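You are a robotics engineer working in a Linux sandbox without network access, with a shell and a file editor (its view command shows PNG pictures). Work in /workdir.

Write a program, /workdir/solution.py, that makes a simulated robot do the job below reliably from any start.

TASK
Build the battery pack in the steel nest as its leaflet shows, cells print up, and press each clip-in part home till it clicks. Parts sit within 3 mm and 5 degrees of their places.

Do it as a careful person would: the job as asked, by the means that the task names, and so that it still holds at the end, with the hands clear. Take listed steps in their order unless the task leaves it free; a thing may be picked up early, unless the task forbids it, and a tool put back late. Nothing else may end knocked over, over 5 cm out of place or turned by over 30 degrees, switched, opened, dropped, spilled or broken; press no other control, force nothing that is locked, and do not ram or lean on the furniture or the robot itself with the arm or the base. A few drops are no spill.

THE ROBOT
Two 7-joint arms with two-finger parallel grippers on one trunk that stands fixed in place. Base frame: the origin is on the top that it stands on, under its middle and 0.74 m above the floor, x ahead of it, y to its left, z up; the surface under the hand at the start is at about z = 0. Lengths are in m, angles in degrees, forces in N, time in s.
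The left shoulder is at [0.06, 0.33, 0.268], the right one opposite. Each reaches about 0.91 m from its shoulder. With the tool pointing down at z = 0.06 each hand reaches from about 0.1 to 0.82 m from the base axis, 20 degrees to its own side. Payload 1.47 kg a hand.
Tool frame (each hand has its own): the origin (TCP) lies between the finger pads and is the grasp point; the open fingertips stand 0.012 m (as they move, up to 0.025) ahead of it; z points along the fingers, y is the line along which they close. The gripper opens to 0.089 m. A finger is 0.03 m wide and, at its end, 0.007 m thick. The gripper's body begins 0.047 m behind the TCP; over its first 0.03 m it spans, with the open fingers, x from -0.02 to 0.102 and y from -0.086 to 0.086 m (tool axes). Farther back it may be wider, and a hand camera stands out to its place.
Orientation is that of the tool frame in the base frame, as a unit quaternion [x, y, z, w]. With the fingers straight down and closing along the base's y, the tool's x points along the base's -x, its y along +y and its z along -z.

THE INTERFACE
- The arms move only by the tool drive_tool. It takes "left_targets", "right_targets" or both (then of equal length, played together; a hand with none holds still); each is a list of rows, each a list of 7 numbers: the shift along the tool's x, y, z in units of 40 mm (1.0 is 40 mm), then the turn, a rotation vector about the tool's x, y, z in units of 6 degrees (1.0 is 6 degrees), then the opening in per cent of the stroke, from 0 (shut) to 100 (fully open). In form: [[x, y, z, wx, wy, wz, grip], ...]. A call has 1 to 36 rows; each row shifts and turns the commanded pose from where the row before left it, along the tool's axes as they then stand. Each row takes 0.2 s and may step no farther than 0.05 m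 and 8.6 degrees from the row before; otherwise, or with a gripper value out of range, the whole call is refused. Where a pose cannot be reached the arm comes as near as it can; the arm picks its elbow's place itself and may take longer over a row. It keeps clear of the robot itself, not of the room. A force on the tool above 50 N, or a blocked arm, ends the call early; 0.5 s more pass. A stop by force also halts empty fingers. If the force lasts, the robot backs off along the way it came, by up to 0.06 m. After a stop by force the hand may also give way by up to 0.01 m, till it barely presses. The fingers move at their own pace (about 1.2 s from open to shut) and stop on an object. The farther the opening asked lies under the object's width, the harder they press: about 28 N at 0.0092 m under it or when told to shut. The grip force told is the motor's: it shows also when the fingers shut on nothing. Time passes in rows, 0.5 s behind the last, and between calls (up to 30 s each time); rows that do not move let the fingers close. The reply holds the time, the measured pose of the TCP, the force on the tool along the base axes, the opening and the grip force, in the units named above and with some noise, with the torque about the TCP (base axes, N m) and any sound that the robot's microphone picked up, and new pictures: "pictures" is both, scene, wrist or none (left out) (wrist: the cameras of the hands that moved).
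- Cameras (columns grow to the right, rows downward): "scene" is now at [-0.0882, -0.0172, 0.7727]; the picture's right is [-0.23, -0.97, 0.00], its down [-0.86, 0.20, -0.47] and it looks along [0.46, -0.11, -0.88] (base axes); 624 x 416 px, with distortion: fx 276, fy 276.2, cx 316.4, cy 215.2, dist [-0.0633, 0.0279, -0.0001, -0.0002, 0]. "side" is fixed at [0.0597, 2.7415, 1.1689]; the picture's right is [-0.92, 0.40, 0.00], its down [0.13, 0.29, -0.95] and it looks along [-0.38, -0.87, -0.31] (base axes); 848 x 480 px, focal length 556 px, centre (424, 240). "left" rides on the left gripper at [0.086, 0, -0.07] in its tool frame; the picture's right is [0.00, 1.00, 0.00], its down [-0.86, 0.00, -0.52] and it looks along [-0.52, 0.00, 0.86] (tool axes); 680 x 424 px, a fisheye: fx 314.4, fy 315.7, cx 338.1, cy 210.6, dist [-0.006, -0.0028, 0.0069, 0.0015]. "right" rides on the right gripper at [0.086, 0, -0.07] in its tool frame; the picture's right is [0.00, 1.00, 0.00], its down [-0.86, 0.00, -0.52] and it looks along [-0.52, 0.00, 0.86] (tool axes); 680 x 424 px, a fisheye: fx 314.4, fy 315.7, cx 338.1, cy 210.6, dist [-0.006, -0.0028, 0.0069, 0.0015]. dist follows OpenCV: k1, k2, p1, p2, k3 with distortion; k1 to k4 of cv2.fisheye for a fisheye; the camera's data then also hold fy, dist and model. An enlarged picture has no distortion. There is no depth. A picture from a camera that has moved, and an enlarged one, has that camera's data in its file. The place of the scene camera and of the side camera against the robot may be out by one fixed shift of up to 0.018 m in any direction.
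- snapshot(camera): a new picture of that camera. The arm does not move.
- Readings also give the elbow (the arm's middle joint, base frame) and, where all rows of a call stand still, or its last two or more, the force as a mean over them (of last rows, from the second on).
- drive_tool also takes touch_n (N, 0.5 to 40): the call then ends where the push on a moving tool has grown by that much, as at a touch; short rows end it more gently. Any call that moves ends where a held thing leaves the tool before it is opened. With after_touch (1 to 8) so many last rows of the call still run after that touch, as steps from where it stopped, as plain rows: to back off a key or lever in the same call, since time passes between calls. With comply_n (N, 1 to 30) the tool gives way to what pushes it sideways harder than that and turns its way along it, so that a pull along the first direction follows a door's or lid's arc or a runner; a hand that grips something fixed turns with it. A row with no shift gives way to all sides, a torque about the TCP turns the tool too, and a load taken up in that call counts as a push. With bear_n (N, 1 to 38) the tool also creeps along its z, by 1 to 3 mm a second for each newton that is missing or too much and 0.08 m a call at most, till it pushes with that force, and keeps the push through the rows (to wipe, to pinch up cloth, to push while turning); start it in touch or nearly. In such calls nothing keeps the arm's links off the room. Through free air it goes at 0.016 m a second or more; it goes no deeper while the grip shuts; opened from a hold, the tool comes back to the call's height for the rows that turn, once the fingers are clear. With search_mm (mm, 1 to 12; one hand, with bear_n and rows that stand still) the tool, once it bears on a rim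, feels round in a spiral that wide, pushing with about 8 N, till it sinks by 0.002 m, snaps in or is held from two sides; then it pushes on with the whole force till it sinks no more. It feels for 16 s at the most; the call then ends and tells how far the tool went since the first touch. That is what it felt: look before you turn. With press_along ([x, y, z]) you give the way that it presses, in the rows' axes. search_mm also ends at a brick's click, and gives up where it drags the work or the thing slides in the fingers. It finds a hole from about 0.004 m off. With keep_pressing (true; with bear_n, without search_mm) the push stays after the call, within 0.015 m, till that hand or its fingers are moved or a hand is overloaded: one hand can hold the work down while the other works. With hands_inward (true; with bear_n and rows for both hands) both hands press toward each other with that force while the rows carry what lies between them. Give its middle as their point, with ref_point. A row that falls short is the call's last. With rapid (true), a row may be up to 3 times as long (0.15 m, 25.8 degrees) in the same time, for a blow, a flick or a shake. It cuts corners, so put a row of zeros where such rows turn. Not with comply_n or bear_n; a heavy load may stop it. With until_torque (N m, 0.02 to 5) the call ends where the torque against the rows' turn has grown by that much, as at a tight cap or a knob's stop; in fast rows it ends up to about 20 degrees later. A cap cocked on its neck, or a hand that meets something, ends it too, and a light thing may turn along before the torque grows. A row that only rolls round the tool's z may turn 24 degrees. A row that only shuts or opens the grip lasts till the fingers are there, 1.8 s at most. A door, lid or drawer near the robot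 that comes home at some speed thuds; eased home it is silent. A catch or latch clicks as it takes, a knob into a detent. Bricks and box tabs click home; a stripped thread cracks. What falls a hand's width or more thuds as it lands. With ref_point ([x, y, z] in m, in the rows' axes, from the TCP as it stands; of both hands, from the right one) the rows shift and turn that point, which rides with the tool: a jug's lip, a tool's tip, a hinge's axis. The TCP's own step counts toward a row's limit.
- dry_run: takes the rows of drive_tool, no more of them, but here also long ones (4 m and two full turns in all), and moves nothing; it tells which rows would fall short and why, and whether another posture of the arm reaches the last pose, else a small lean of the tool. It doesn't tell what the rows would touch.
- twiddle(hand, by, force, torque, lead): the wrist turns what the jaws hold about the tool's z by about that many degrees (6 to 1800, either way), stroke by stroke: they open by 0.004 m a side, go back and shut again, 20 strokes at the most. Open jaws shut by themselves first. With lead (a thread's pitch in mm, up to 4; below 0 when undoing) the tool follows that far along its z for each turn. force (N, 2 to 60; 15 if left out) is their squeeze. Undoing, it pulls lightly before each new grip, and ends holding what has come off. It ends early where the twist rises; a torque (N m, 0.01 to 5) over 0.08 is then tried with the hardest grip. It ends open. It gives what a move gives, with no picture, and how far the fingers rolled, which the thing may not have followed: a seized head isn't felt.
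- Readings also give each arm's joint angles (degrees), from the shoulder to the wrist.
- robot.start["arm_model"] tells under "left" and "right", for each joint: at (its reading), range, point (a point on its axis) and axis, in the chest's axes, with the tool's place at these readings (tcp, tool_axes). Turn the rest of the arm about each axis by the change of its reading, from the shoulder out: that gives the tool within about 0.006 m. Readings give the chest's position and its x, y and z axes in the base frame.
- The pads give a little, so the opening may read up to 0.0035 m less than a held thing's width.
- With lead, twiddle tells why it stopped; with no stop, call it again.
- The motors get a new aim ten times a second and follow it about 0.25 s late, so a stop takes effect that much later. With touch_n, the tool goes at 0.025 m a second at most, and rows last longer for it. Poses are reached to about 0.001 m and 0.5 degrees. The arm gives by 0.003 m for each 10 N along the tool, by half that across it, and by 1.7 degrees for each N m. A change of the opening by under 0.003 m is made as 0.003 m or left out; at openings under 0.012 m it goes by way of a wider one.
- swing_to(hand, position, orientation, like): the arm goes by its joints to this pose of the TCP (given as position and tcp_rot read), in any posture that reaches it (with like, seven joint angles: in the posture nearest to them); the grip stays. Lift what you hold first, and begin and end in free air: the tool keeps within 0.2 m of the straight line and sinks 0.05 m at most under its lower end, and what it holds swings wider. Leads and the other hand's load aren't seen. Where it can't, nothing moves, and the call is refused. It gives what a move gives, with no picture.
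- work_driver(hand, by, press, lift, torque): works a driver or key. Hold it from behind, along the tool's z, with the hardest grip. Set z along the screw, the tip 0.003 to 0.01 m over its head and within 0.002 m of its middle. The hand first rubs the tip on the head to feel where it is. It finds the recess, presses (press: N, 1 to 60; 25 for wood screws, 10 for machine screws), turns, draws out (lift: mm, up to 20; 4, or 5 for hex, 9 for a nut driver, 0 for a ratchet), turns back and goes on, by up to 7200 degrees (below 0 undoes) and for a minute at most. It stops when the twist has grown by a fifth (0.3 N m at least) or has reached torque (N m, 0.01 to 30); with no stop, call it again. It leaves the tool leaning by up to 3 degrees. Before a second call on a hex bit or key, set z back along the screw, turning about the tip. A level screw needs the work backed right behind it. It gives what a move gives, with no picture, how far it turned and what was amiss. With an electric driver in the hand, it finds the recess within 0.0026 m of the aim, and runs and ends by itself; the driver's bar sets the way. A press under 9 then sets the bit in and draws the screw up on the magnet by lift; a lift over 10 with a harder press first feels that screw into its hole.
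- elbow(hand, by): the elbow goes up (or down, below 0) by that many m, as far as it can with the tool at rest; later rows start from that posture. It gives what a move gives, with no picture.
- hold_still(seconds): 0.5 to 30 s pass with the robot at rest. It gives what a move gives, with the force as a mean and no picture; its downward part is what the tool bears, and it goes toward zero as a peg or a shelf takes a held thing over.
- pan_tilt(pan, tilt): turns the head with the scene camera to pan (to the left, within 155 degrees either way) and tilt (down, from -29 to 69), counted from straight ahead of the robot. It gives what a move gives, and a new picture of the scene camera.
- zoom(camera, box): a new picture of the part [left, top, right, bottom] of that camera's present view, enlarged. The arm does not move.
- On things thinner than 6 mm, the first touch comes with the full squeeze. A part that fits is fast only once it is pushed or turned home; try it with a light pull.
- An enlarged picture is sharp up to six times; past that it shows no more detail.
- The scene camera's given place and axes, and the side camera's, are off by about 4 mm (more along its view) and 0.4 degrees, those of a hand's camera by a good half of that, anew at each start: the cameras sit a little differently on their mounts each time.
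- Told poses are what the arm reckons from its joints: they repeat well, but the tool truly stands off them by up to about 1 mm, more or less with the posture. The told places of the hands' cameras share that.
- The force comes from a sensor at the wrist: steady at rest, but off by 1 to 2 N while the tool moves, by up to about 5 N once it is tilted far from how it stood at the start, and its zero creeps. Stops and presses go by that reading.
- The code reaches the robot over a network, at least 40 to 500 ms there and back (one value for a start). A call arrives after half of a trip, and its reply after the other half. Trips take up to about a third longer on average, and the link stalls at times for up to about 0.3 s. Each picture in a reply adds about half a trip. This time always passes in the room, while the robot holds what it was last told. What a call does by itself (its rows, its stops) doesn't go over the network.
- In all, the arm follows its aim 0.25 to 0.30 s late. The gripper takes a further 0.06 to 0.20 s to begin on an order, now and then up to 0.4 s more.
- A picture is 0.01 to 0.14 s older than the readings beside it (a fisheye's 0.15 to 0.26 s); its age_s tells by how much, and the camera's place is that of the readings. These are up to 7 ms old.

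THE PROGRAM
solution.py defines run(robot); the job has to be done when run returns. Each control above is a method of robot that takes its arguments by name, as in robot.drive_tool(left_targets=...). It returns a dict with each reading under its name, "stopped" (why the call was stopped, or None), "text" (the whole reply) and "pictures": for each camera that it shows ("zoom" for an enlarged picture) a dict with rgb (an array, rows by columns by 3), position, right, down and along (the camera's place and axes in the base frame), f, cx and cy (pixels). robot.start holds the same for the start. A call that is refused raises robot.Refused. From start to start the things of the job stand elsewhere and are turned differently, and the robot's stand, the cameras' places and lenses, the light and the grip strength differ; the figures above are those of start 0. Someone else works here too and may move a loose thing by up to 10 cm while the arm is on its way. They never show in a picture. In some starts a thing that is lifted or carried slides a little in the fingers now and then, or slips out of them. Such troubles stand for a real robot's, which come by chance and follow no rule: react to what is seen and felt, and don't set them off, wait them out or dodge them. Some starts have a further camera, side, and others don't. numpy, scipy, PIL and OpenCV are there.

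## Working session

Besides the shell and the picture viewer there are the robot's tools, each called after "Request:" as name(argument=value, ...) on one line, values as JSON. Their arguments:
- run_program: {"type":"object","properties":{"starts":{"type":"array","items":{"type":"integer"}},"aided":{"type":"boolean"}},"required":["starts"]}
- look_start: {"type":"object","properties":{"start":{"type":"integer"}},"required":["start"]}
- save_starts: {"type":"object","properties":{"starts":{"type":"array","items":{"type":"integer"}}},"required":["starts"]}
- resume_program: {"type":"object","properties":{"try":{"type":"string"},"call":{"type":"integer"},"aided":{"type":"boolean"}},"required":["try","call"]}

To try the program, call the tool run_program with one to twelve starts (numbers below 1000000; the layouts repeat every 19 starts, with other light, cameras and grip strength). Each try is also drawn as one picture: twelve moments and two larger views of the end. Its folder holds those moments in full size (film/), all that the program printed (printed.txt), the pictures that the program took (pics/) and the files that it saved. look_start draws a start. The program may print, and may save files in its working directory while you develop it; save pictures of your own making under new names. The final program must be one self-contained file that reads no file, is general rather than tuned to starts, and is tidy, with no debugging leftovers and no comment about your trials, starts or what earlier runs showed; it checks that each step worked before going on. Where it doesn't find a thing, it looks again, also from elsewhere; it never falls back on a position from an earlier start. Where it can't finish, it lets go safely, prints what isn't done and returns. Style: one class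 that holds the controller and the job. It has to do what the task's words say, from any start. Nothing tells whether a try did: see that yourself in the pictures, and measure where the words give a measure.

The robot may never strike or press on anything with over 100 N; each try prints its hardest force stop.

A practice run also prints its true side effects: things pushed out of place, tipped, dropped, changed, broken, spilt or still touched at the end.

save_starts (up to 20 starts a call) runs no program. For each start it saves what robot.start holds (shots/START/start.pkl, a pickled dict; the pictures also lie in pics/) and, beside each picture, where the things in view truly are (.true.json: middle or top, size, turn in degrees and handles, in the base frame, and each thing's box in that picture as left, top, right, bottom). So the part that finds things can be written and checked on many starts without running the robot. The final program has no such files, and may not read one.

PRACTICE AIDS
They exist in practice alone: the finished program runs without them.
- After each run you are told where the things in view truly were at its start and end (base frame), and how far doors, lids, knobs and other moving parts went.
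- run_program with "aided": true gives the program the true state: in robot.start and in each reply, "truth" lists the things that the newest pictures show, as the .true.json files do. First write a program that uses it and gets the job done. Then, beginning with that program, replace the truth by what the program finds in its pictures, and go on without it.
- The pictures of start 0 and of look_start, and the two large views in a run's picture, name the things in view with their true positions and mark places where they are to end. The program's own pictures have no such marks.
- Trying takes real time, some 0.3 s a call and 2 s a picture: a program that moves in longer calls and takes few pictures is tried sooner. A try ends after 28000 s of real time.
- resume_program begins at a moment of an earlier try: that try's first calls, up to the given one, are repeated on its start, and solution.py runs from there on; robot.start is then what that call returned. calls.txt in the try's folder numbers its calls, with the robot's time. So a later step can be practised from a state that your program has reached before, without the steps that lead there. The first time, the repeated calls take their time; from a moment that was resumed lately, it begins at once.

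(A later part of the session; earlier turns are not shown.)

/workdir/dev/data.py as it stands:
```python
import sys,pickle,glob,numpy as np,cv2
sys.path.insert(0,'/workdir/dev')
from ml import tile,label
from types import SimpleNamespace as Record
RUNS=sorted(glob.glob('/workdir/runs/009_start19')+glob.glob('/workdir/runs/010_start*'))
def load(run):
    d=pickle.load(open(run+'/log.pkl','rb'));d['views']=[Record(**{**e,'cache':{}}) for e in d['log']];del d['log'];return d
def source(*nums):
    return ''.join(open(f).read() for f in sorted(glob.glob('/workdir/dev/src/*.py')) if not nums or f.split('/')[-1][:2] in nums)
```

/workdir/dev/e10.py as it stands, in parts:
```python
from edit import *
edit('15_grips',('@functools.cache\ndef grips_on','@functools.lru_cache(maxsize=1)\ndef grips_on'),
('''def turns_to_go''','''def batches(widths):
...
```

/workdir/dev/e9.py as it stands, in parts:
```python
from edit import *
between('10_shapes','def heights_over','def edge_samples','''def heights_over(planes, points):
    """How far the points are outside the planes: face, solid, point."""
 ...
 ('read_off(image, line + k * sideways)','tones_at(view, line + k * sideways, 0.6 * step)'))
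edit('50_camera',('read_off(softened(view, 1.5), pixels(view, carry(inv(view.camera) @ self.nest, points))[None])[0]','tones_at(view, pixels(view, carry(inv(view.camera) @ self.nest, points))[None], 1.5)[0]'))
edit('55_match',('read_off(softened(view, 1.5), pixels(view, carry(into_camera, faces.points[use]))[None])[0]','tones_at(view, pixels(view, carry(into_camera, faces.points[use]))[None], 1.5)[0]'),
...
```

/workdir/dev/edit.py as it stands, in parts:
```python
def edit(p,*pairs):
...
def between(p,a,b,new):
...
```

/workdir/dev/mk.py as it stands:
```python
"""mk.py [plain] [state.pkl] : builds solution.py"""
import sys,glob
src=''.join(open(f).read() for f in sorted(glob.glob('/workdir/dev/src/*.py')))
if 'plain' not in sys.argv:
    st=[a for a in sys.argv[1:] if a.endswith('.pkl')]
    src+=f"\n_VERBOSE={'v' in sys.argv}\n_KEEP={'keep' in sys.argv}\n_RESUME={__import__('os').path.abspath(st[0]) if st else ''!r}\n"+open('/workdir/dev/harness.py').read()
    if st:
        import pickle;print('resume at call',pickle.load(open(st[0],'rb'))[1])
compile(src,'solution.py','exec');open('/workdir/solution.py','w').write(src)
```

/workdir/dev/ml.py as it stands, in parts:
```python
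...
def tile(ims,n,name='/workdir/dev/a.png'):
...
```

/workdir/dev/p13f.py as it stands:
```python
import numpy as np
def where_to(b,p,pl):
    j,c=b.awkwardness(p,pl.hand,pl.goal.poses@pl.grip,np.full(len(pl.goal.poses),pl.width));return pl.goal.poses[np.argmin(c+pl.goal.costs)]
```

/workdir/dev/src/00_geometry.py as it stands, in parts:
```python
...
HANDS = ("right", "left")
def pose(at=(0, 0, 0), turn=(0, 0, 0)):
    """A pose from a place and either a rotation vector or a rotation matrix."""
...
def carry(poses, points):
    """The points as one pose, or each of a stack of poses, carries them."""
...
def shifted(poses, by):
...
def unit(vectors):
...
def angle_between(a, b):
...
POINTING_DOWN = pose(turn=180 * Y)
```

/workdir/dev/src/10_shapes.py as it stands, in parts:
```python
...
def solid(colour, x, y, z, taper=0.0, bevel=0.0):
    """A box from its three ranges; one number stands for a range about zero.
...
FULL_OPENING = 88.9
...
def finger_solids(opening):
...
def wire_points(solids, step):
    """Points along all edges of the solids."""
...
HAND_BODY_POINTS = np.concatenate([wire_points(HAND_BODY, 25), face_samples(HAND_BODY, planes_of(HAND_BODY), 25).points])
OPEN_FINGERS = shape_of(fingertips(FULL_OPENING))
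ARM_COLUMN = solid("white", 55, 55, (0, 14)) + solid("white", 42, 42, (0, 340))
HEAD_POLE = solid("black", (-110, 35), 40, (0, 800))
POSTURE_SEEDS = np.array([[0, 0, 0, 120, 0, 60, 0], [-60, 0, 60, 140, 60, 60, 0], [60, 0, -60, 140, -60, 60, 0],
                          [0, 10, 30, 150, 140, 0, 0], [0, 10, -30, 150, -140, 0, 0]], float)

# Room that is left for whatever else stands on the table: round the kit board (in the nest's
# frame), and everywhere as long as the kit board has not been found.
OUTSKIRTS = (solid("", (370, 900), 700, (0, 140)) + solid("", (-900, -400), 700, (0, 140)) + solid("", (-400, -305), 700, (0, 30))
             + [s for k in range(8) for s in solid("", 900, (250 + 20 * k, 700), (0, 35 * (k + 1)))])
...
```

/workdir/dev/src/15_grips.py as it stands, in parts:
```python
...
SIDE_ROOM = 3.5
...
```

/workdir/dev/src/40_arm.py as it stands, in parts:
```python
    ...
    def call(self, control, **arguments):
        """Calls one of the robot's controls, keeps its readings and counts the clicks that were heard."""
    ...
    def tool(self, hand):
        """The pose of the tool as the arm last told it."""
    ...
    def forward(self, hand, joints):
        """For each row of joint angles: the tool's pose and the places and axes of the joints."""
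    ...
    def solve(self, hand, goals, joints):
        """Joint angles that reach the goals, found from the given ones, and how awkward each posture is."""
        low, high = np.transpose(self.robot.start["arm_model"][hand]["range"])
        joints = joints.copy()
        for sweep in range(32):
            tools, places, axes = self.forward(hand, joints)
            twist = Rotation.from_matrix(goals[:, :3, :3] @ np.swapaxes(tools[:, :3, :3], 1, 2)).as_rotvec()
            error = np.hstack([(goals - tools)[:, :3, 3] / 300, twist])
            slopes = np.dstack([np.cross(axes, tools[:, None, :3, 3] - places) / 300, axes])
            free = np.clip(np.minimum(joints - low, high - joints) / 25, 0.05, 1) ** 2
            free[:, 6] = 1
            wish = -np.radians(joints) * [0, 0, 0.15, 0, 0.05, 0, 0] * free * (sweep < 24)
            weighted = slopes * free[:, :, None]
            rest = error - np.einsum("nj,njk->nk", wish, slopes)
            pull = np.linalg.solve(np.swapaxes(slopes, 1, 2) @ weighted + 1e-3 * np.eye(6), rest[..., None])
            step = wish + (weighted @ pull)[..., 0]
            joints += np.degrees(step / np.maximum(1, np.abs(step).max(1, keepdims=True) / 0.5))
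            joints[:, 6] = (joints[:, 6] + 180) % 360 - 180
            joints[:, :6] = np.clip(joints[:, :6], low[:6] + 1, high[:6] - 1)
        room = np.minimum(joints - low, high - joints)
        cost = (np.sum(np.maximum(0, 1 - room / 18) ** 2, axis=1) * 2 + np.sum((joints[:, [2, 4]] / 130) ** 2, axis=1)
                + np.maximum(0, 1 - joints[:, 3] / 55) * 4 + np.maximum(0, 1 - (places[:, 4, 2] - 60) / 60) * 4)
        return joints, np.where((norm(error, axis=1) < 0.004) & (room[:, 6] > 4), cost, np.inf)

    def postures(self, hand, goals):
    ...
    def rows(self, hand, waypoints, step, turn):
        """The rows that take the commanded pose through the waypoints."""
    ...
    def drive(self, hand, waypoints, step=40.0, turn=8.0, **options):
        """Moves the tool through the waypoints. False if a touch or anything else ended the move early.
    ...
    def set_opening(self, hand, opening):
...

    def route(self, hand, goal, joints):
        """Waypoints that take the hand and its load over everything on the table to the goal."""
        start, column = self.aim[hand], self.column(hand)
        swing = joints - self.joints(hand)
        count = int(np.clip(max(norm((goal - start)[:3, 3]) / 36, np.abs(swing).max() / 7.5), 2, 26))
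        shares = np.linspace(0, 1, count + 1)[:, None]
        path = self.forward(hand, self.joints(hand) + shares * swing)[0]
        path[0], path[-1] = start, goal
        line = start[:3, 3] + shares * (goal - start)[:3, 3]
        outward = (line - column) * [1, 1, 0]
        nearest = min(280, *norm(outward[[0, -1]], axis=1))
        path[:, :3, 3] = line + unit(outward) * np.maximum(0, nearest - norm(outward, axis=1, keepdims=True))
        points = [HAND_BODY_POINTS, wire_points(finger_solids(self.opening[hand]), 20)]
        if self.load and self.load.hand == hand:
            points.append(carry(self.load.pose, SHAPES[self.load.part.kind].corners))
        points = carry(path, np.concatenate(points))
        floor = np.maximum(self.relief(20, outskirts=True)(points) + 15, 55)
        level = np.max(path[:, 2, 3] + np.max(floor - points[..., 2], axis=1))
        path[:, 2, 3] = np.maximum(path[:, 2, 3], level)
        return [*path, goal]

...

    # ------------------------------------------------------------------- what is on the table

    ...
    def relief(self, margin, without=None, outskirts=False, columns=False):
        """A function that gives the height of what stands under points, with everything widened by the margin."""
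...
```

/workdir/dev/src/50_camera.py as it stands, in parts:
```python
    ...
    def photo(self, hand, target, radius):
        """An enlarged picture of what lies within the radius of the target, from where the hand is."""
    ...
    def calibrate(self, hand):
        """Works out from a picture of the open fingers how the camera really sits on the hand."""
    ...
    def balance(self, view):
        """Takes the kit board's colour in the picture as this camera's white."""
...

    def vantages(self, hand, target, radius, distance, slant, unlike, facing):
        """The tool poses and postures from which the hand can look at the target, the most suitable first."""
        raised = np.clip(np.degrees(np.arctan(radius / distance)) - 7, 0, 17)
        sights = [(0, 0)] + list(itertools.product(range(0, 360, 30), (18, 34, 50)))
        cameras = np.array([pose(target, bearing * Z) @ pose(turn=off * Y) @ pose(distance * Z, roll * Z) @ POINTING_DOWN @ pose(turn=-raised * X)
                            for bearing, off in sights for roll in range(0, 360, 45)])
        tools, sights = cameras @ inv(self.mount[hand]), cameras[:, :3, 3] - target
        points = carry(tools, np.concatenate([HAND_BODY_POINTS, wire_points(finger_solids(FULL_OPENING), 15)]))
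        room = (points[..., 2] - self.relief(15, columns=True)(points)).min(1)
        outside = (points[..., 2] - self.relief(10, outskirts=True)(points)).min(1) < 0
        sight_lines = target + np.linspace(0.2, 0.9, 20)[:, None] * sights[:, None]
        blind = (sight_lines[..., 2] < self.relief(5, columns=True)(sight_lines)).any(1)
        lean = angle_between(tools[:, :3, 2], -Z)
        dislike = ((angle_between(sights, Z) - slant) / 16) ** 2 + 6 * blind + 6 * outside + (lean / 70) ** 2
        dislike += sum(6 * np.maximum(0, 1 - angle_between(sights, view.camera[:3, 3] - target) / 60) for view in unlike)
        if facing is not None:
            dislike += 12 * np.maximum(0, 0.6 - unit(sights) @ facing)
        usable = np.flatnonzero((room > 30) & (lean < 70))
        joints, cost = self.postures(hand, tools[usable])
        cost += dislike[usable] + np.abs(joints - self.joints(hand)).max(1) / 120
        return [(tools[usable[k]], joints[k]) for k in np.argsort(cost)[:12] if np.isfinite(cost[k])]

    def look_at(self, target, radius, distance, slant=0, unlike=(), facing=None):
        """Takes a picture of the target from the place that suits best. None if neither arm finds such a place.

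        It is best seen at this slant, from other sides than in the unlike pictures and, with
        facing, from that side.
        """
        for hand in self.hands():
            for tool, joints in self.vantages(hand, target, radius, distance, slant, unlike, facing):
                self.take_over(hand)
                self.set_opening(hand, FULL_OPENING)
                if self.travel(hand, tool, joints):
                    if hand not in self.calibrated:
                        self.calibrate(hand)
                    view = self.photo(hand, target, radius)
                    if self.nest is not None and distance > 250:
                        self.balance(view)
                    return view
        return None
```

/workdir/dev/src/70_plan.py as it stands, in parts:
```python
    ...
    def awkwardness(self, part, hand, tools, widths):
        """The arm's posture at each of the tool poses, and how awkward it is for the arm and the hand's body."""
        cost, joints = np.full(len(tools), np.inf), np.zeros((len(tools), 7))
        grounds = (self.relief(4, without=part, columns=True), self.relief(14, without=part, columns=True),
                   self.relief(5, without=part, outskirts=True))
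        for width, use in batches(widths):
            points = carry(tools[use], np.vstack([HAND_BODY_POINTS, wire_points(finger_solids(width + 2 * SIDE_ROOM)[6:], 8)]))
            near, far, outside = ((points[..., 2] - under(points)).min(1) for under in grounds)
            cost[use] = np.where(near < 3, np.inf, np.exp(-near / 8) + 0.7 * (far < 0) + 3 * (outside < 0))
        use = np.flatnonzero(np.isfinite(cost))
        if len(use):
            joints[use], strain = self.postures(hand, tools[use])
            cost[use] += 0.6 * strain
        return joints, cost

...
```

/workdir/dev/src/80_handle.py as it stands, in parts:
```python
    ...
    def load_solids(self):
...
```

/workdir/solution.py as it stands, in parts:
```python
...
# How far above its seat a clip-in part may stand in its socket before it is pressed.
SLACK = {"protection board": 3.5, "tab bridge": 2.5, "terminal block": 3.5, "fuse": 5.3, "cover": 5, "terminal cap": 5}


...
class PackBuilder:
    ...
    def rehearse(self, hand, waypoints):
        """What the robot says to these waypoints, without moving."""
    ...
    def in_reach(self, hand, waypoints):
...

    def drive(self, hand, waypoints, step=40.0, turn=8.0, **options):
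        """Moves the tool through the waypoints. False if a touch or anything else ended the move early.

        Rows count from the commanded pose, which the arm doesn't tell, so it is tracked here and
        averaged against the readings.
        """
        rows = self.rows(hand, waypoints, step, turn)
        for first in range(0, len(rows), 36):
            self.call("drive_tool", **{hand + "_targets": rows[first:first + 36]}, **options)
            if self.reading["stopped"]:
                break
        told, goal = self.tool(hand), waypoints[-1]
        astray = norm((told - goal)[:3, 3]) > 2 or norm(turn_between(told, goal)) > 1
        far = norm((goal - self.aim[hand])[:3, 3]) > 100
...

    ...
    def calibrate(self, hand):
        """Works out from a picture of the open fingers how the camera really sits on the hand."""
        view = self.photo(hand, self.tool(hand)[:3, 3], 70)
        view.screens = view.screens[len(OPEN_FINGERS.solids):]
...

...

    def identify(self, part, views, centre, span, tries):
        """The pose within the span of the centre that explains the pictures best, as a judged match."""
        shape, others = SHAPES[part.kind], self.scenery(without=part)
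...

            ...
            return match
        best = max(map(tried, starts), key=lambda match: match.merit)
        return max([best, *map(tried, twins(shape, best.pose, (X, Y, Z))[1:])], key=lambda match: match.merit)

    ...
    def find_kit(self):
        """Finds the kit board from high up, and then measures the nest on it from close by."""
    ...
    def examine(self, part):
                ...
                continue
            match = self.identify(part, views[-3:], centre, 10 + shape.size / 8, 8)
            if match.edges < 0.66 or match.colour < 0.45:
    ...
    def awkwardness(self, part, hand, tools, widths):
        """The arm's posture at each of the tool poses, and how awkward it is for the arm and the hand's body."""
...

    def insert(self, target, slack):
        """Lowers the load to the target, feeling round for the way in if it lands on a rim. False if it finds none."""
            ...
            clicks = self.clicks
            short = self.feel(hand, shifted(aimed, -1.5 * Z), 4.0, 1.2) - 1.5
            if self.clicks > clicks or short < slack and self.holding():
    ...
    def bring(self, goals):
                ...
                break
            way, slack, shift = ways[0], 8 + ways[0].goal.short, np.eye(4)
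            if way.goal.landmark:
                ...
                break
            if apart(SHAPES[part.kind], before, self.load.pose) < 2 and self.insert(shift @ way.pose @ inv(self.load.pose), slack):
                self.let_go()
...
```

```bash
cd /workdir/dev; cat src/55_match.py; cat edit.py; cat p13.py; cat p15.py
```

```text
    # --------------------------------------------------------- matching drawings to pictures

    def screens(self, view, others):
        """The planes of all that can hide something in this picture: the hand and the other solids."""
        return planes_of(placed(view.screens, view.tool) + others)

    def in_sight(self, shape, where, view, screens, points):
        """Which of these points of a shape at this pose the picture shows."""
        eye, world = view.camera[:3, 3], carry(where, points)
        shown = in_picture(view, pixels(view, carry(inv(view.camera), world)))
        shown[shown] = ~hidden(shape.planes, points[shown], carry(inv(where), eye[None])[0])
        shown[shown] = ~hidden(screens, world[shown] + 1.5 * unit(eye - world[shown]), eye)
        return shown

    def trace(self, shape, where, view, shown, step):
        """Compares the shape's edges with a picture, in steps of about the given length.

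        Gives the steps in colour that lie across each edge point, how the point moves with the
        shape's and with the camera's pose, and what weight it deserves.
        """
        into_camera = inv(view.camera) @ where
        points, facing, silhouette = outline_seen(shape.edges, inv(into_camera)[:3, 3])
        use = np.flatnonzero(facing & shown)
        if len(use) < 8:
            return None
        seen = carry(into_camera, points[use])
        at = pixels(view, seen)
        along = pixels(view, seen + 0.1 * shape.edges.along[use] @ into_camera[:3, :3].T) - at
        normals = unit(along[:, ::-1] * [1, -1])
        pixel_step = max(0.7, step * view.f / np.median(seen[:, 2]))
        offsets, strengths = edges_across(view, at, normals, pixel_step)
        slope = np.c_[normals, -np.sum(normals * seen[:, :2], axis=1) / seen[:, 2]] * view.f / seen[:, 2:] / pixel_step
        own = slope @ into_camera[:3, :3]
        return Record(offsets=offsets, strengths=strengths, at=at,
                      by_pose=np.c_[own, np.radians(np.cross(points[use] - shape.middle, own))],
                      by_camera=-np.c_[slope, np.radians(np.cross(seen, slope))],
                      weight=np.where(silhouette[use], 1, 0.6) * np.clip(norm(along, axis=1) * seen[:, 2] / view.f / 0.1, 0, 1))

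    def fit(self, shape, start, views, others, reach, slack=FREE, play=CAMERA_PLAY):
        """Finds the pose near the start at which the shape's edges lie on those in the pictures, and judges it.

        reach is how far the edges may be off; slack is how far the pose may be, and play how far
        each camera's (three shifts, three turns).
        """
        where, centre, views = start, pose(shape.middle), [Record(**vars(view)) for view in views]
        screens = [self.screens(view, others) for view in views]
        firmness = np.r_[slack, np.tile(play, len(views))] ** -2.0
        moved = np.zeros(len(firmness))
        finest = max(0.1, shape.size / 900)
        steps = np.geomspace(max(reach / 3, finest), finest, int(np.log2(max(reach / 3 / finest, 1))) + 2)
        for step in np.r_[steps[0], steps]:
            traces = [(self.trace(shape, where, view, self.in_sight(shape, where, view, planes, shape.edges.points), step), own)
                      for view, planes, own in zip(views, screens, np.eye(len(views)))]
            traces = [(t, own) for t, own in traces if t]
            if not traces:
                break
            slopes = np.vstack([np.c_[t.by_pose, np.kron(own, t.by_camera)] for t, own in traces])
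            offsets, strengths, weight = (np.concatenate([getattr(t, key) for t, _ in traces]) for key in ("offsets", "strengths", "weight"))
            change = np.zeros(len(firmness))
            for width in np.geomspace(3, 1, 7):
                share = strengths * np.exp(-0.5 * ((offsets - (slopes @ change)[:, None]) / width) ** 2)
                total = share.sum(1)
                trust = 0.15 * weight * total / (total + 0.2) / width ** 2
                aimed = np.sum(share * offsets, axis=1) / (total + 1e-9)
                change = np.linalg.solve(slopes.T @ (trust[:, None] * slopes) + np.diag(firmness),
                                         slopes.T @ (trust * aimed) - firmness * moved)
            moved += change
            where = where @ centre @ pose(change[:3], change[3:6]) @ inv(centre)
            for view, nudge in zip(views, change[6:].reshape(-1, 6)):
                view.camera = view.camera @ pose(nudge[:3], nudge[3:])
        match = self.judge(shape, where, views, screens)
        match.strain = firmness @ moved ** 2
        return match

    def judge(self, shape, where, views, screens):
        """How well the pictures bear out the shape at this pose."""
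        support, weight = [np.zeros(0)], [np.zeros(0)]
        agreement, area, colours = [np.zeros(0)], [np.zeros(0)], [np.zeros(0, str)]
        faces = shape.faces
        for view, planes in zip(views, screens):
            trace = self.trace(shape, where, view, self.in_sight(shape, where, view, planes, shape.edges.points), shape.size / 300)
            if trace:
                support.append(np.max(trace.strengths * np.exp(-0.5 * (trace.offsets / 1.3) ** 2), axis=1))
                weight.append(trace.weight)
            into_camera = inv(view.camera) @ where
            facing = np.sum(unit(inv(into_camera)[:3, 3] - faces.points) * faces.normals, axis=1)
            use = np.flatnonzero((facing > 0.2) & self.in_sight(shape, where, view, planes, faces.points))
            if len(use):
                tones = tones_at(view, pixels(view, carry(into_camera, faces.points[use]))[None], 1.5)[0]
                tones /= self.white(view.hand)
                agreement.append(sum(likeness(tones, c) * (faces.colours[use] == c) for c in set(faces.colours[use])))
                area.append(faces.areas[use] * facing[use])
                colours.append(faces.colours[use])
        support, weight, agreement, area, colours = map(np.concatenate, (support, weight, agreement, area, colours))
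        by_colour = {c: (area[colours == c].sum(), np.average(agreement[colours == c], weights=area[colours == c])) for c in set(colours)}
        return Record(pose=where, views=views, edges=support @ weight / (weight.sum() + 1), colour=agreement @ area / (area.sum() + 1),
                      evidence=(support - 0.3) @ weight / (120 * len(views)), by_colour=by_colour)

    def flattened(self, view, centre, half, cell):
        """The picture as it falls on the level plane through the centre, and which cells of that it covers."""
        steps = cell * np.arange(-half, half + 1)
        seen = carry(inv(view.camera), centre + np.dstack([*np.meshgrid(steps, steps), np.zeros((len(steps),) * 2)]))
        at = pixels(view, seen)
        return tones_at(view, at, 0.45 * cell * view.f / max(seen[half, half, 2], 50)), in_picture(view, at) & (seen[..., 2] > 1)

    def search(self, shape, views, centre, span, turns, ground, cell):
        """Tries the shape in all the turns, resting on the ground, within the span of the centre.

        Gives the best score and pose for each turn and level of the ground, the best first.
        """
        reach, rim = int(np.ceil(span / cell)), int((0.75 * shape.size + 15) / cell)
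        around = ground(centre + (span + shape.size / 3) * lattice(*[np.linspace(-1, 1, 21)] * 2, [0]))
        levels, counts = np.unique(4 * np.round(around / 4), return_counts=True)
        floors = [levels[k] for k in np.argsort(-counts) if counts[k] > 4 and levels[k] < 70][:3] or [0]
        rests = np.array([-carry(turns, shape.corners)[..., 2].min(1) + floor for floor in floors]).ravel()
        tries = shifted(np.tile(turns, (len(floors), 1, 1)), centre * [1, 1, 0] + rests[:, None] * Z)
        middle = np.array([*centre[:2], np.median(rests)])
        sketch = sketch_of(shape)
        taken = ground(middle[:2] + np.dstack(np.meshgrid(*[cell * np.arange(-reach, reach + 1)] * 2)))
        scores = np.repeat([np.float32(-0.15) * (taken > floor + 3) for floor in floors], len(turns), axis=0)
        for view in views:
            image, covered = self.flattened(view, middle, reach + rim, cell)
            maps = edge_maps(image) + [likeness(image / self.white(view.hand), colour) for colour in sketch.colours]
            windows = sliding_window_view(np.where(covered, maps, 0.15).astype(np.float32), scores.shape[1:], (1, 2))
            for first in range(0, len(tries), 400):
                layers, cast, weights = cast_sketch(sketch, tries[first:first + 400], view.camera[:3, 3], middle[2])
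                at = np.clip(np.round((cast - middle[:2]) / cell).astype(int) + rim, 0, 2 * rim)
                for k, weight in enumerate(np.float32(weights / len(views))):
                    use = np.flatnonzero(weight)
                    shown = windows[layers[k, use], at[k, use, 1], at[k, use, 0]]
                    scores[first + k] += (weight[use] @ shown.reshape(len(use), scores[0].size)).reshape(scores[0].shape)
        row, column = np.unravel_index(scores.reshape(len(tries), -1).argmax(1), scores.shape[1:])
        best = scores.max((1, 2))
        return np.sort(best)[::-1], shifted(tries, cell * np.c_[column - reach, row - reach, 0 * row])[np.argsort(-best)]

def edit(p,*pairs):
    p='/workdir/dev/src/'+p+'.py' if '/' not in p else p
    s=open(p).read()
    for a,b in pairs:
        assert s.count(a)>=1,(p,a)
        s=s.replace(a,b)
    open(p,'w').write(s)
def between(p,a,b,new):
    p='/workdir/dev/src/'+p+'.py' if '/' not in p else p
    s=open(p).read();i=s.index(a);j=s.index(b,i+1) if b else len(s)
    open(p,'w').write(s[:i]+new+s[j:])
from p15 import *
from p13f import where_to
only=sys.argv[2:] 
for r in list(S)[int(sys.argv[1])::2]:
    b,_=scene(r,0);t=time.time()
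    print(r,end=' ')
    for p in b.parts:
        if not only or p.kind[-4:] in only:
          print(p.kind[-4:],end=':')
          for k in range(4):
            pl=b.best_plan(p)
            if not pl: print('NONE!!',end='');break
            W=where_to(b,p,pl);U=W@pl.grip;a=angle_between(pl.grasp[:3,2],-Z);c=angle_between(U[:3,2],-Z);final=pl.goal.landmark and pl.goal.landmark is not FUSE_HOLDER
            print(f"{'L' if pl.hand=='left' else ''}{'F' if final else 'r' if pl.rough else 's%d'%turns_to_go(W)}"+(f"[{pl.costs[0]:.1f} w{pl.width:.0f} {a:.0f}/{c:.0f}]" if pl.costs[0]>4 else ''),end='');p.pose=b.settled(p,levelled(SHAPES[p.kind],W)) if pl.rough else W
            if final: break
          print(end=' ')
        p.pose=b.pack()@p.seat;p.home=True
    print(round(time.time()-t),flush=True)
from p1 import *
S=pickle.load(open('scenes.pkl','rb'))
def scene(r,upto):
    nest,P=S[r];b=builder();b.nest=nest
    for p,T in zip(b.parts,P): p.pose=T.copy()
    for p in b.parts: p.pose=b.settled(p,p.pose)
    for p in b.parts[:upto]: p.pose=b.pack()@p.seat;p.home=True
    return b,b.parts[upto]
if __name__=='__main__':
  for r,k in (('21',3),('27',3),('37',3),('25',3),('28',3),('20',7),('23',7),('30',7),('33',7),('36',7),('37',6)):
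    b,p=scene(r,k);g=grips_on(p.kind)
    t=b.tightness(p,p.pose@g.tools,g.widths);s=b.tightness(p,b.seats(p)[0].poses[0]@g.tools,g.widths)
    body=carry(p.pose,SHAPES[p.kind].corners)
    print(r,p.kind,len(t),np.isfinite(t).sum(),np.isfinite(s).sum(),np.isfinite(t+s).sum(),body[:,2].min().round(2),body[:,2].max().round(2),p.pose[2,:3])
```

```bash
cd /workdir/dev; cp -r src src_017; python - <<'E'
from edit import *
edit('10_shapes',('''HEAD_POLE = solid("black", (-110, 35), 40, (0, 800))
''','''HEAD_POLE = solid("black", (-110, 35), 40, (0, 800))

# The room that a hand leaves to the robot itself, as upright posts: place (for the head's pole), radius and height.
OWN_COLUMN = (62, 300)
OTHER_ARM = (115, 650)
HEAD_POSTS = [(-5, 0, 65, 800), (-70, 0, 65, 800)]
'''))
edit('10_shapes',('''OPEN_FINGERS =''','''

def hand_points(opening):
    return np.vstack([HAND_BODY_POINTS, wire_points(finger_solids(opening), 10)])


OPEN_FINGERS ='''))
edit('40_arm',('''        room = np.minimum(joints - low, high - joints)
''','''        room = np.minimum(joints - low, high - joints)
        forearm = np.linspace(places[:, 3, :2], places[:, 4, :2], 8)
'''),('''        return joints, np.where((norm(error, axis=1) < 0.004) & (room[:, 6] > 4), cost, np.inf)
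''','''        clear = np.all([norm(forearm - (x, y), axis=2).min(0) > radius + 70 for x, y, radius, _ in HEAD_POSTS], axis=0)
        return joints, np.where((norm(error, axis=1) < 0.004) & (room[:, [3, 6]].min(1) > 3) & clear, cost, np.inf)
'''))
between('40_arm','    def route(','    # ------------------------------------------------------------------- what is on','''    def leeway(self, hand, points):
        """How far each set of points stays from the robot's own columns, its other arm and its head's pole."""
        posts = HEAD_POSTS + [(*self.column(other)[:2], *(OWN_COLUMN if other == hand else OTHER_ARM)) for other in HANDS]
        return np.min([np.hypot(norm(points[..., :2] - (x, y), axis=-1), np.maximum(0, points[..., 2] - top)).min(-1) - radius
                       for x, y, radius, top in posts], axis=0)

    def route(self, hand, goal, joints):
        """Waypoints that take the hand and its load to the goal: round the robot itself and over everything on the table."""
        start, column = self.aim[hand], self.column(hand)
        swing = joints - self.joints(hand)
        count = int(np.clip(max(norm((goal - start)[:3, 3]) / 36, np.abs(swing).max() / 7.5), 2, 26))
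        path, places, _ = self.forward(hand, np.linspace(self.joints(hand), joints, count + 1))
        wrists = places[:, 5] - path[:, :3, 3]
        path[0], path[-1] = start, goal
        line = np.linspace(start[:3, 3], goal[:3, 3], count + 1) - column
        radii, bearings = norm(line[:, :2], axis=1), np.linspace(*np.arctan2(line[[0, -1], 1], line[[0, -1], 0]), count + 1)
        outward = np.c_[np.cos(bearings), np.sin(bearings), 0 * bearings]
        path[:, :2, 3] = (column + outward * np.maximum(radii, min(280, radii[0], radii[-1]))[:, None])[:, :2]
        path[:, 2, 3] = line[:, 2]
        points = np.vstack([hand_points(self.opening[hand])] + [body.corners for body in self.load_solids()])
        for _ in range(20):
            cramped = (self.leeway(hand, carry(path, points)) < 30) | (norm((path[:, :3, 3] + wrists - column)[:, :2], axis=1) < 175)
            path[cramped, :3, 3] += 12 * unit(outward + X)[cramped]
        path = np.array([start, *path, goal])
        points = carry(path, points)
        floor = np.maximum(self.relief(20, outskirts=True)(points) + 15, 55)
        level = np.max(path[:, 2, 3] + np.max(floor - points[..., 2], axis=1))
        path[:, 2, 3] = np.maximum(path[:, 2, 3], level)
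        path = [*path, goal]
        return [way for way, last in zip(path, [start, *path]) if way is goal or not np.allclose(way, last, atol=0.01)]

    def follow(self, hand, goal, joints, then=()):
        """Takes the direct route to the goal if the arm can do that and go on through the further poses. False if not."""
        path = self.route(hand, goal, joints)
        try:
            self.call("dry_run", **{hand + "_targets": self.rows(hand, [*path, *then], 1000, 170)})
        except self.robot.Refused:
            return False
        return "fall short" not in self.reading["text"] and self.drive(hand, path, *((25, 6) if self.load else (40, 8)))

    def open_space(self, hand, tool, joints):
        """A pose out in the open, with its posture, that is easily reached from this pose and posture."""
        spot = [np.clip(tool[0, 3], 340, 400), tool[1, 3], 240]
        downward = Rotation.align_vectors([-Z], [tool[:3, 2]])[0].as_rotvec(degrees=True)
        tools = np.array([pose(spot, share * downward) @ pose(turn=tool[:3, :3]) for share in (0, 0.5, 1)])
        postures, cost = self.solve(hand, tools, np.tile(joints, (len(tools), 1)))
        best = np.argmin(cost + np.abs(postures - joints).max(1) / 100)
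        return tools[best], postures[best]

    def swing(self, hand, goal, joints):
        """Lifts the hand well off the table and lets the arm find its own way into the posture. False if it can't."""
        self.drive(hand, [shifted(self.aim[hand], max(0, 200 - self.aim[hand][2, 3]) * Z)], 25)
        if self.tool(hand)[2, 3] < 150:
            return False
        try:
            self.call("swing_to", hand=hand, position=(goal[:3, 3] / 1000).tolist(), like=joints.tolist(),
                      orientation=Rotation.from_matrix(goal[:3, :3]).as_quat().tolist())
        except self.robot.Refused:
            return False
        self.aim[hand], self.agreed[hand] = self.tool(hand), 1
        return not self.reading["stopped"]

    def travel(self, hand, goal, joints, then=()):
        """Brings the tool to the goal, so that it can go on through the further poses. False if it can't.

        If the arm can't take the direct route, it goes by way of the open space before the robot, and swings round there if need be.
        """
        if self.follow(hand, goal, joints, then):
            return True
        if "no clear posture" in self.reading["text"]:
            return False
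        if self.follow(hand, *self.open_space(hand, self.aim[hand], self.joints(hand))) and self.follow(hand, goal, joints, then):
            return True
        return self.swing(hand, *self.open_space(hand, goal, joints)) and self.follow(hand, goal, joints, then)

    def park(self, hand):
        """Moves the hand out to its own side, clear of the work. False if it can't get there."""
        column = self.column(hand)
        spot = column + [105, 385 * np.sign(column[1]), 330]
        goals = np.array([pose(spot, yaw * Z) @ POINTING_DOWN for yaw in range(0, 360, 30)])
        joints, cost = self.postures(hand, goals)
        order = np.argsort(cost + np.abs(joints - self.joints(hand)).max(1) / 100)
        return any(self.travel(hand, goals[k], joints[k]) for k in order[:3])

    def hands(self):
        """Both hands, the working one first."""
        return sorted(HANDS, key=lambda hand: hand != self.working)

    def take_over(self, hand):
        """Makes this the working hand: the other one leaves the table first. False if that one can't."""
        if hand != self.working and self.park(next(other for other in HANDS if other != hand)):
            self.working = hand
        return hand == self.working

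''')
between('50_camera','    def vantages(',None,'''    def vantages(self, hand, target, radius, distance, slant, unlike, facing):
        """The most suitable tool poses from which the hand can look at the target, with their postures and costs."""
        raised = np.clip(np.degrees(np.arctan(radius / distance)) - 7, 0, 17)
        sights = [(0, 0)] + list(itertools.product(range(0, 360, 30), (18, 34, 50)))
        cameras = np.array([pose(target, bearing * Z) @ pose(turn=off * Y) @ pose(distance * Z, roll * Z) @ POINTING_DOWN @ pose(turn=-raised * X)
                            for bearing, off in sights for roll in range(0, 360, 45)])
        tools, sights = cameras @ inv(self.mount[hand]), cameras[:, :3, 3] - target
        points = carry(tools, hand_points(FULL_OPENING))
        room, leeway = (points[..., 2] - self.relief(15)(points)).min(1), self.leeway(hand, points)
        outside = (points[..., 2] - self.relief(10, outskirts=True)(points)).min(1) < 0
        sight_lines = target + np.linspace(0.2, 0.9, 20)[:, None] * sights[:, None]
        blind = (sight_lines[..., 2] < self.relief(5, columns=True)(sight_lines)).any(1)
        lean = angle_between(tools[:, :3, 2], -Z)
        dislike = ((angle_between(sights, Z) - slant) / 16) ** 2 + 6 * blind + 6 * outside + (lean / 70) ** 2 + 5 * np.exp(-leeway / 25)
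        dislike += sum(6 * np.maximum(0, 1 - angle_between(sights, view.camera[:3, 3] - target) / 60) for view in unlike)
        if facing is not None:
            dislike += 12 * np.maximum(0, 0.6 - unit(sights) @ facing)
        usable = np.flatnonzero((room > 30) & (leeway > 15) & (lean < 70))
        joints, cost = self.postures(hand, tools[usable])
        cost += dislike[usable] + np.abs(joints - self.joints(hand)).max(1) / 120 + 6 * self.hands().index(hand)
        return [Record(hand=hand, tool=tools[usable[k]], joints=joints[k], cost=cost[k]) for k in np.argsort(cost)[:8] if np.isfinite(cost[k])]

    def look_at(self, target, radius, distance, slant=0, unlike=(), facing=None):
        """Takes a picture of the target from the place that suits best. None if neither arm finds such a place.

        It is best seen at this slant, from other sides than in the unlike pictures and, with
        facing, from that side.
        """
        places = [place for hand in HANDS for place in self.vantages(hand, target, radius, distance, slant, unlike, facing)]
        for place in sorted(places, key=lambda place: place.cost):
            if self.take_over(place.hand):
                self.set_opening(place.hand, FULL_OPENING)
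                if self.travel(place.hand, place.tool, place.joints):
                    if place.hand not in self.calibrated:
                        self.calibrate(place.hand)
                    view = self.photo(place.hand, target, radius)
                    if self.nest is not None and distance > 250:
                        self.balance(view)
                    return view
        return None
''')
edit('70_plan',('''        grounds = (self.relief(4, without=part, columns=True), self.relief(14, without=part, columns=True),
                   self.relief(5, without=part, outskirts=True))
''','''        grounds = self.relief(4, without=part), self.relief(14, without=part), self.relief(5, without=part, outskirts=True)
'''),('''            cost[use] = np.where(near < 3, np.inf, np.exp(-near / 8) + 0.7 * (far < 0) + 3 * (outside < 0))
''','''            leeway = self.leeway(hand, carry(tools[use], hand_points(width + 2 * SIDE_ROOM)))
            cost[use] = np.where((near < 3) | (leeway < 3), np.inf, np.exp(-near / 8) + 0.7 * (far < 0) + 3 * (outside < 0) + 4 * np.exp(-leeway / 12))
'''))
E
grep -n "take_over\|in_reach\|rehearse\|calibrate\|columns=" src/*.py | cut -c1-170; cat p1.py
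```

```text
src/30_class.py:10:        self.calibrated = set()
src/40_arm.py:95:    def rehearse(self, hand, waypoints):
src/40_arm.py:102:    def in_reach(self, hand, waypoints):
src/40_arm.py:103:        return "fall short" not in self.rehearse(hand, waypoints)
src/40_arm.py:216:    def take_over(self, hand):
src/40_arm.py:234:    def relief(self, margin, without=None, outskirts=False, columns=False):
src/50_camera.py:18:    def calibrate(self, hand):
src/50_camera.py:25:            self.calibrated.add(hand)
src/50_camera.py:49:        blind = (sight_lines[..., 2] < self.relief(5, columns=True)(sight_lines)).any(1)
src/50_camera.py:68:            if self.take_over(place.hand):
src/50_camera.py:71:                    if place.hand not in self.calibrated:
src/50_camera.py:72:                        self.calibrate(place.hand)
src/60_find.py:29:        ground, turns = self.relief(0, without=part, columns=True), RESTING[part.kind]
src/80_handle.py:22:        self.take_over(hand)
src/80_handle.py:210:                self.take_over(hand)
from data import *
import time
exec(source())
np.set_printoptions(suppress=True,linewidth=200,precision=2)
START=pickle.load(open('/workdir/shots/0/start.pkl','rb'))
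def builder(): return PackBuilder(Record(start=START))
CAL=pickle.load(open('/workdir/dev/cal2.pkl','rb'))
def setup(run):
    d=load(run);b=builder();V=d['views']
    for v in V: v.camera=v.told@CAL[run]['cal'];v.screens=finger_solids(v.opening)+HAND_BODY[:1];v.distance=norm(v.camera[:3,3]-v.target)
    b.nest=b.fit(SHAPES['nest'],d['nest'],V[9:13],[],5,LEVEL).pose
    b.whites['right']=[pickle.load(open('/workdir/dev/white.pkl','rb'))[run[-2:]]]
    return b,V,d
def overlay(b,shape,T,v,others=[],size=300,gam=0.8):
    tr=b.trace(shape,T,v,b.in_sight(shape,T,v,b.screens(v,others),shape.edges.points),shape.size/300)
    im=(255*(v.rgb/255.)**gam).astype(np.uint8)
    if tr is None: return cv2.resize(im,(size,size))
    c=(tr.at.min(0)+tr.at.max(0))/2;h=(tr.at.max(0)-tr.at.min(0)).max()/2*1.15;sc=size/2/h
    im=cv2.warpAffine(im,np.array([[sc,0,size/2-sc*c[0]],[0,sc,size/2-sc*c[1]]]),(size,size),flags=cv2.INTER_AREA)
    sup=np.max(tr.strengths*np.exp(-0.5*(tr.offsets/1.3)**2),1)
    for q,s in zip((tr.at-c)*sc+size/2,sup): cv2.circle(im,(int(q[0]*16),int(q[1]*16)),12,(0,255,255) if s>0.25 else (255,0,255),-1,cv2.LINE_AA,4)
    return im
```

```bash
cd /workdir/dev; python - <<'E'
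from edit import *
between('40_arm','    def in_reach(','    def drive(','')
between('40_arm','    def follow(','    def open_space(','''    def follow(self, hand, goal, joints, then=()):
        """Takes the direct route to the goal if the arm can do that and go on through the further poses. False if not."""
        path = self.route(hand, goal, joints)
        return "fall short" not in self.rehearse(hand, [*path, *then]) and self.drive(hand, path, *((25, 6) if self.load else (40, 8)))

''')
edit('40_arm',('''in self.reading["text"]:
            return False
        if self.follow''','''in self.rehearse(hand, [goal, *then]):
            return False
        if self.follow'''),('''            self.working = hand
        return hand''','''            self.working = hand
            self.calibrate(hand)
        return hand'''))
edit('50_camera',('''really sits on the hand."""
''','''really sits on the hand, unless that is known."""
        if hand in self.calibrated:
            return
        self.set_opening(hand, FULL_OPENING)
'''),('''                    if place.hand not in self.calibrated:
                        self.calibrate(place.hand)
''','''                    self.calibrate(place.hand)
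'''))
edit('80_handle',('''        self.take_over(hand)
        self.set_opening(hand, plan.width + 2 * SIDE_ROOM)
''','''        if not self.take_over(hand):
            return False
        self.set_opening(hand, plan.width + 2 * SIDE_ROOM)
'''),('''                self.take_over(hand)
                self.set_opening(hand, 0)
''','''                if not self.take_over(hand):
                    break
                self.set_opening(hand, 0)
'''),('''shifted(aimed, -1.5 * Z), 4.0, 1.2)''','''shifted(aimed, -1.5 * Z), force, 1.2)'''),
('''    def insert(self, target, slack):''','''    def insert(self, target, slack, force):'''),
('''            way, slack, shift = ways[0], 8 + ways[0].goal.short, np.eye(4)''','''            way, slack, shift = ways[0], 8 + ways[0].goal.short, np.eye(4)'''),
('''inv(self.load.pose), slack):''','''inv(self.load.pose), slack, SETTING_FORCE.get(part.kind, 4) if way.goal.landmark else 4):'''))
edit('15_grips',('''"fuse": 5.3, "cover": 5, "terminal cap": 5}
''','''"fuse": 6.3, "cover": 5, "terminal cap": 5}

# The fuse stands by itself only once its blades have been pushed some way in.
SETTING_FORCE = {"fuse": 11}
'''))
edit('60_find',('''    def identify(self, part, views, centre, span, tries):
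        """The pose within the span of the centre that explains the pictures best, as a judged match."""''','''    def identify(self, part, views, centre, span, tries, guesses=()):
        """The pose within the span of the centre, or near one of the guesses, that explains the pictures best, as a judged match."""'''),
('''        best = max(map(tried, starts), key''','''        best = max(map(tried, [*starts, *guesses]), key'''),
('''10 + shape.size / 8, 8)''','''10 + shape.size / 8, 8, [part.pose])'''))
E
cat > t_tour.py <<'E'
def run(robot):
    import time,collections
    np.set_printoptions(suppress=True,linewidth=200,precision=0)
    b=PackBuilder(robot);b.find_kit()
    rng=np.random.default_rng(int(abs(robot.start['right_position'][0])*1e4));log=open('log.txt','w');stat=collections.Counter()
    for name in ('rehearse','swing','drive'):
        def wrap(name=name,f=getattr(b,name)):
            def g(*a,**k):
                r=f(*a,**k)
                if name=='rehearse' and 'fall short' in r: print('    dry',len(a[1]),r.partition('(')[2][:200],file=log)
                if name=='swing' or name=='drive' and not r: print('   ',name,r,b.reading['stopped'],file=log);stat[name,r]+=1
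                if name=='rehearse': stat['dry']+=1
                return r
            setattr(b,name,g)
        wrap()
    spots=[(62,-221),(140,-392),(31,-445),(20,-196),(172,-368),(62,-479),(270,-150),(440,-330),(340,25)]
    for n in range(70):
        spot=np.array([*spots[rng.integers(len(spots))],10.]);stat['dry']=0
        if n%2==0:
            a=rng.uniform(0,6.3);facing=np.array([np.cos(a),np.sin(a),0]) if n%4 else None
            v=b.look_at(spot,40,185,32,facing=facing);r=v is not None;kind='look'
        else:
            hand='right' if spot[0]<200 or n%5 else 'left'
            tools=np.array([pose(spot+75*Z,rng.uniform(0,360)*Z)@POINTING_DOWN@pose(turn=rng.uniform(-60,60)*Y) for _ in range(6)])
            q,c=b.awkwardness(None,hand,tools,np.full(6,20.));k=np.argmin(c)
            if c[k]>9: continue
            r=b.take_over(hand);b.set_opening(hand,27);r=r and b.travel(hand,tools[k],q[k]);kind=f'grip c{c[k]:.1f} want{q[k]}'
        stat[kind[:4],bool(r),min(stat['dry'],4)]+=1
        print(n,kind,spot,r,stat['dry'],b.working,b.joints(b.working),b.tool(b.working)[:3,3],file=log,flush=True)
    print(sorted(stat.items(),key=str))
E
python mk.py plain; cat t_tour.py >> ../solution.py; (python p13.py 0 > o0.txt 2>&1 &) ; python p13.py 1 > o1.txt 2>&1; sleep 20; cat o0.txt o1.txt | cut -c1-330
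```

```text
19 ssis:F oard:F cell:F  pad:F cell:F[4.4 w36 14/0] idge:r[12.0 w24 20/20]F[6.9 w28 50/40] lock:F[4.2 w22 55/35] fuse:F[11.6 w19 25/65] over:F  cap:F 40
21 ssis:F oard:F cell:F  pad:F cell:F idge:F[6.2 w28 55/35] lock:F[4.8 w22 40/50] fuse:r[13.0 w20 0/0]s0[9.0 w19 60/30]F over:F  cap:F 39
24 ssis:F oard:F cell:F  pad:F cell:F idge:F[6.0 w28 55/35] lock:F fuse:r[13.9 w22 0/0]s0[9.4 w19 60/30]F over:F  cap:F 40
27 ssis:F oard:F cell:NONE!!  pad:F cell:F idge:F[7.2 w28 50/40] lock:F[5.3 w22 45/45] fuse:s0[13.0 w19 60/30]F over:F  cap:F 39
30 ssis:F oard:F cell:F  pad:F cell:F idge:F[7.5 w28 50/40] lock:F fuse:r[14.3 w19 0/0]s0[9.3 w19 60/30]F over:F  cap:F 37
33 ssis:F oard:F cell:F  pad:F cell:F idge:s0[10.7 w28 55/35]F lock:F[7.7 w22 50/40] fuse:r[14.1 w22 0/0]s0[9.1 w19 60/30]F over:F  cap:F 37
37 ssis:F oard:F cell:F  pad:F cell:F idge:F[7.2 w28 25/65] lock:NONE!! fuse:s0[9.8 w19 60/30]F over:F  cap:F 37
20 ssis:F oard:F cell:F  pad:F cell:F idge:r[10.5 w29 20/20]s0[7.2 w28 55/35]F lock:F fuse:r[13.0 w19 0/0]s0[9.1 w19 60/30]F over:F  cap:F 43
23 ssis:F oard:F cell:F  pad:F cell:F idge:s0[9.7 w28 45/45]F lock:F fuse:r[15.3 w19 20/20]s0[9.3 w19 60/30]F over:F  cap:F 40
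25 ssis:F oard:F cell:F[4.3 w36 30/30]  pad:F cell:F idge:F[10.2 w28 35/55] lock:F fuse:r[15.7 w19 20/20]s0[10.2 w19 55/35]F[4.3 w19 0/0] over:F  cap:F 40
28 ssis:F oard:F cell:F  pad:r[5.4 w36 0/0]F cell:F idge:F[7.6 w28 55/35] lock:F[7.2 w22 40/50] fuse:s0[12.2 w19 55/35]F over:F  cap:s1[9.7 w28 30/60]F[5.2 w28 40/50] 42
31 ssis:F oard:F cell:F[8.3 w36 36/40]  pad:F cell:F idge:F[5.3 w28 52/15] lock:F[8.4 w22 57/55] fuse:r[14.1 w23 0/0]s0[9.4 w19 60/30]F over:F  cap:F[4.0 w18 18/0] 39
36 ssis:F oard:F cell:F  pad:F cell:F idge:NONE!! lock:F[6.1 w22 35/55] fuse:r[9.9 w19 0/0]s0[6.3 w5 55/35]F over:F  cap:F 48
```

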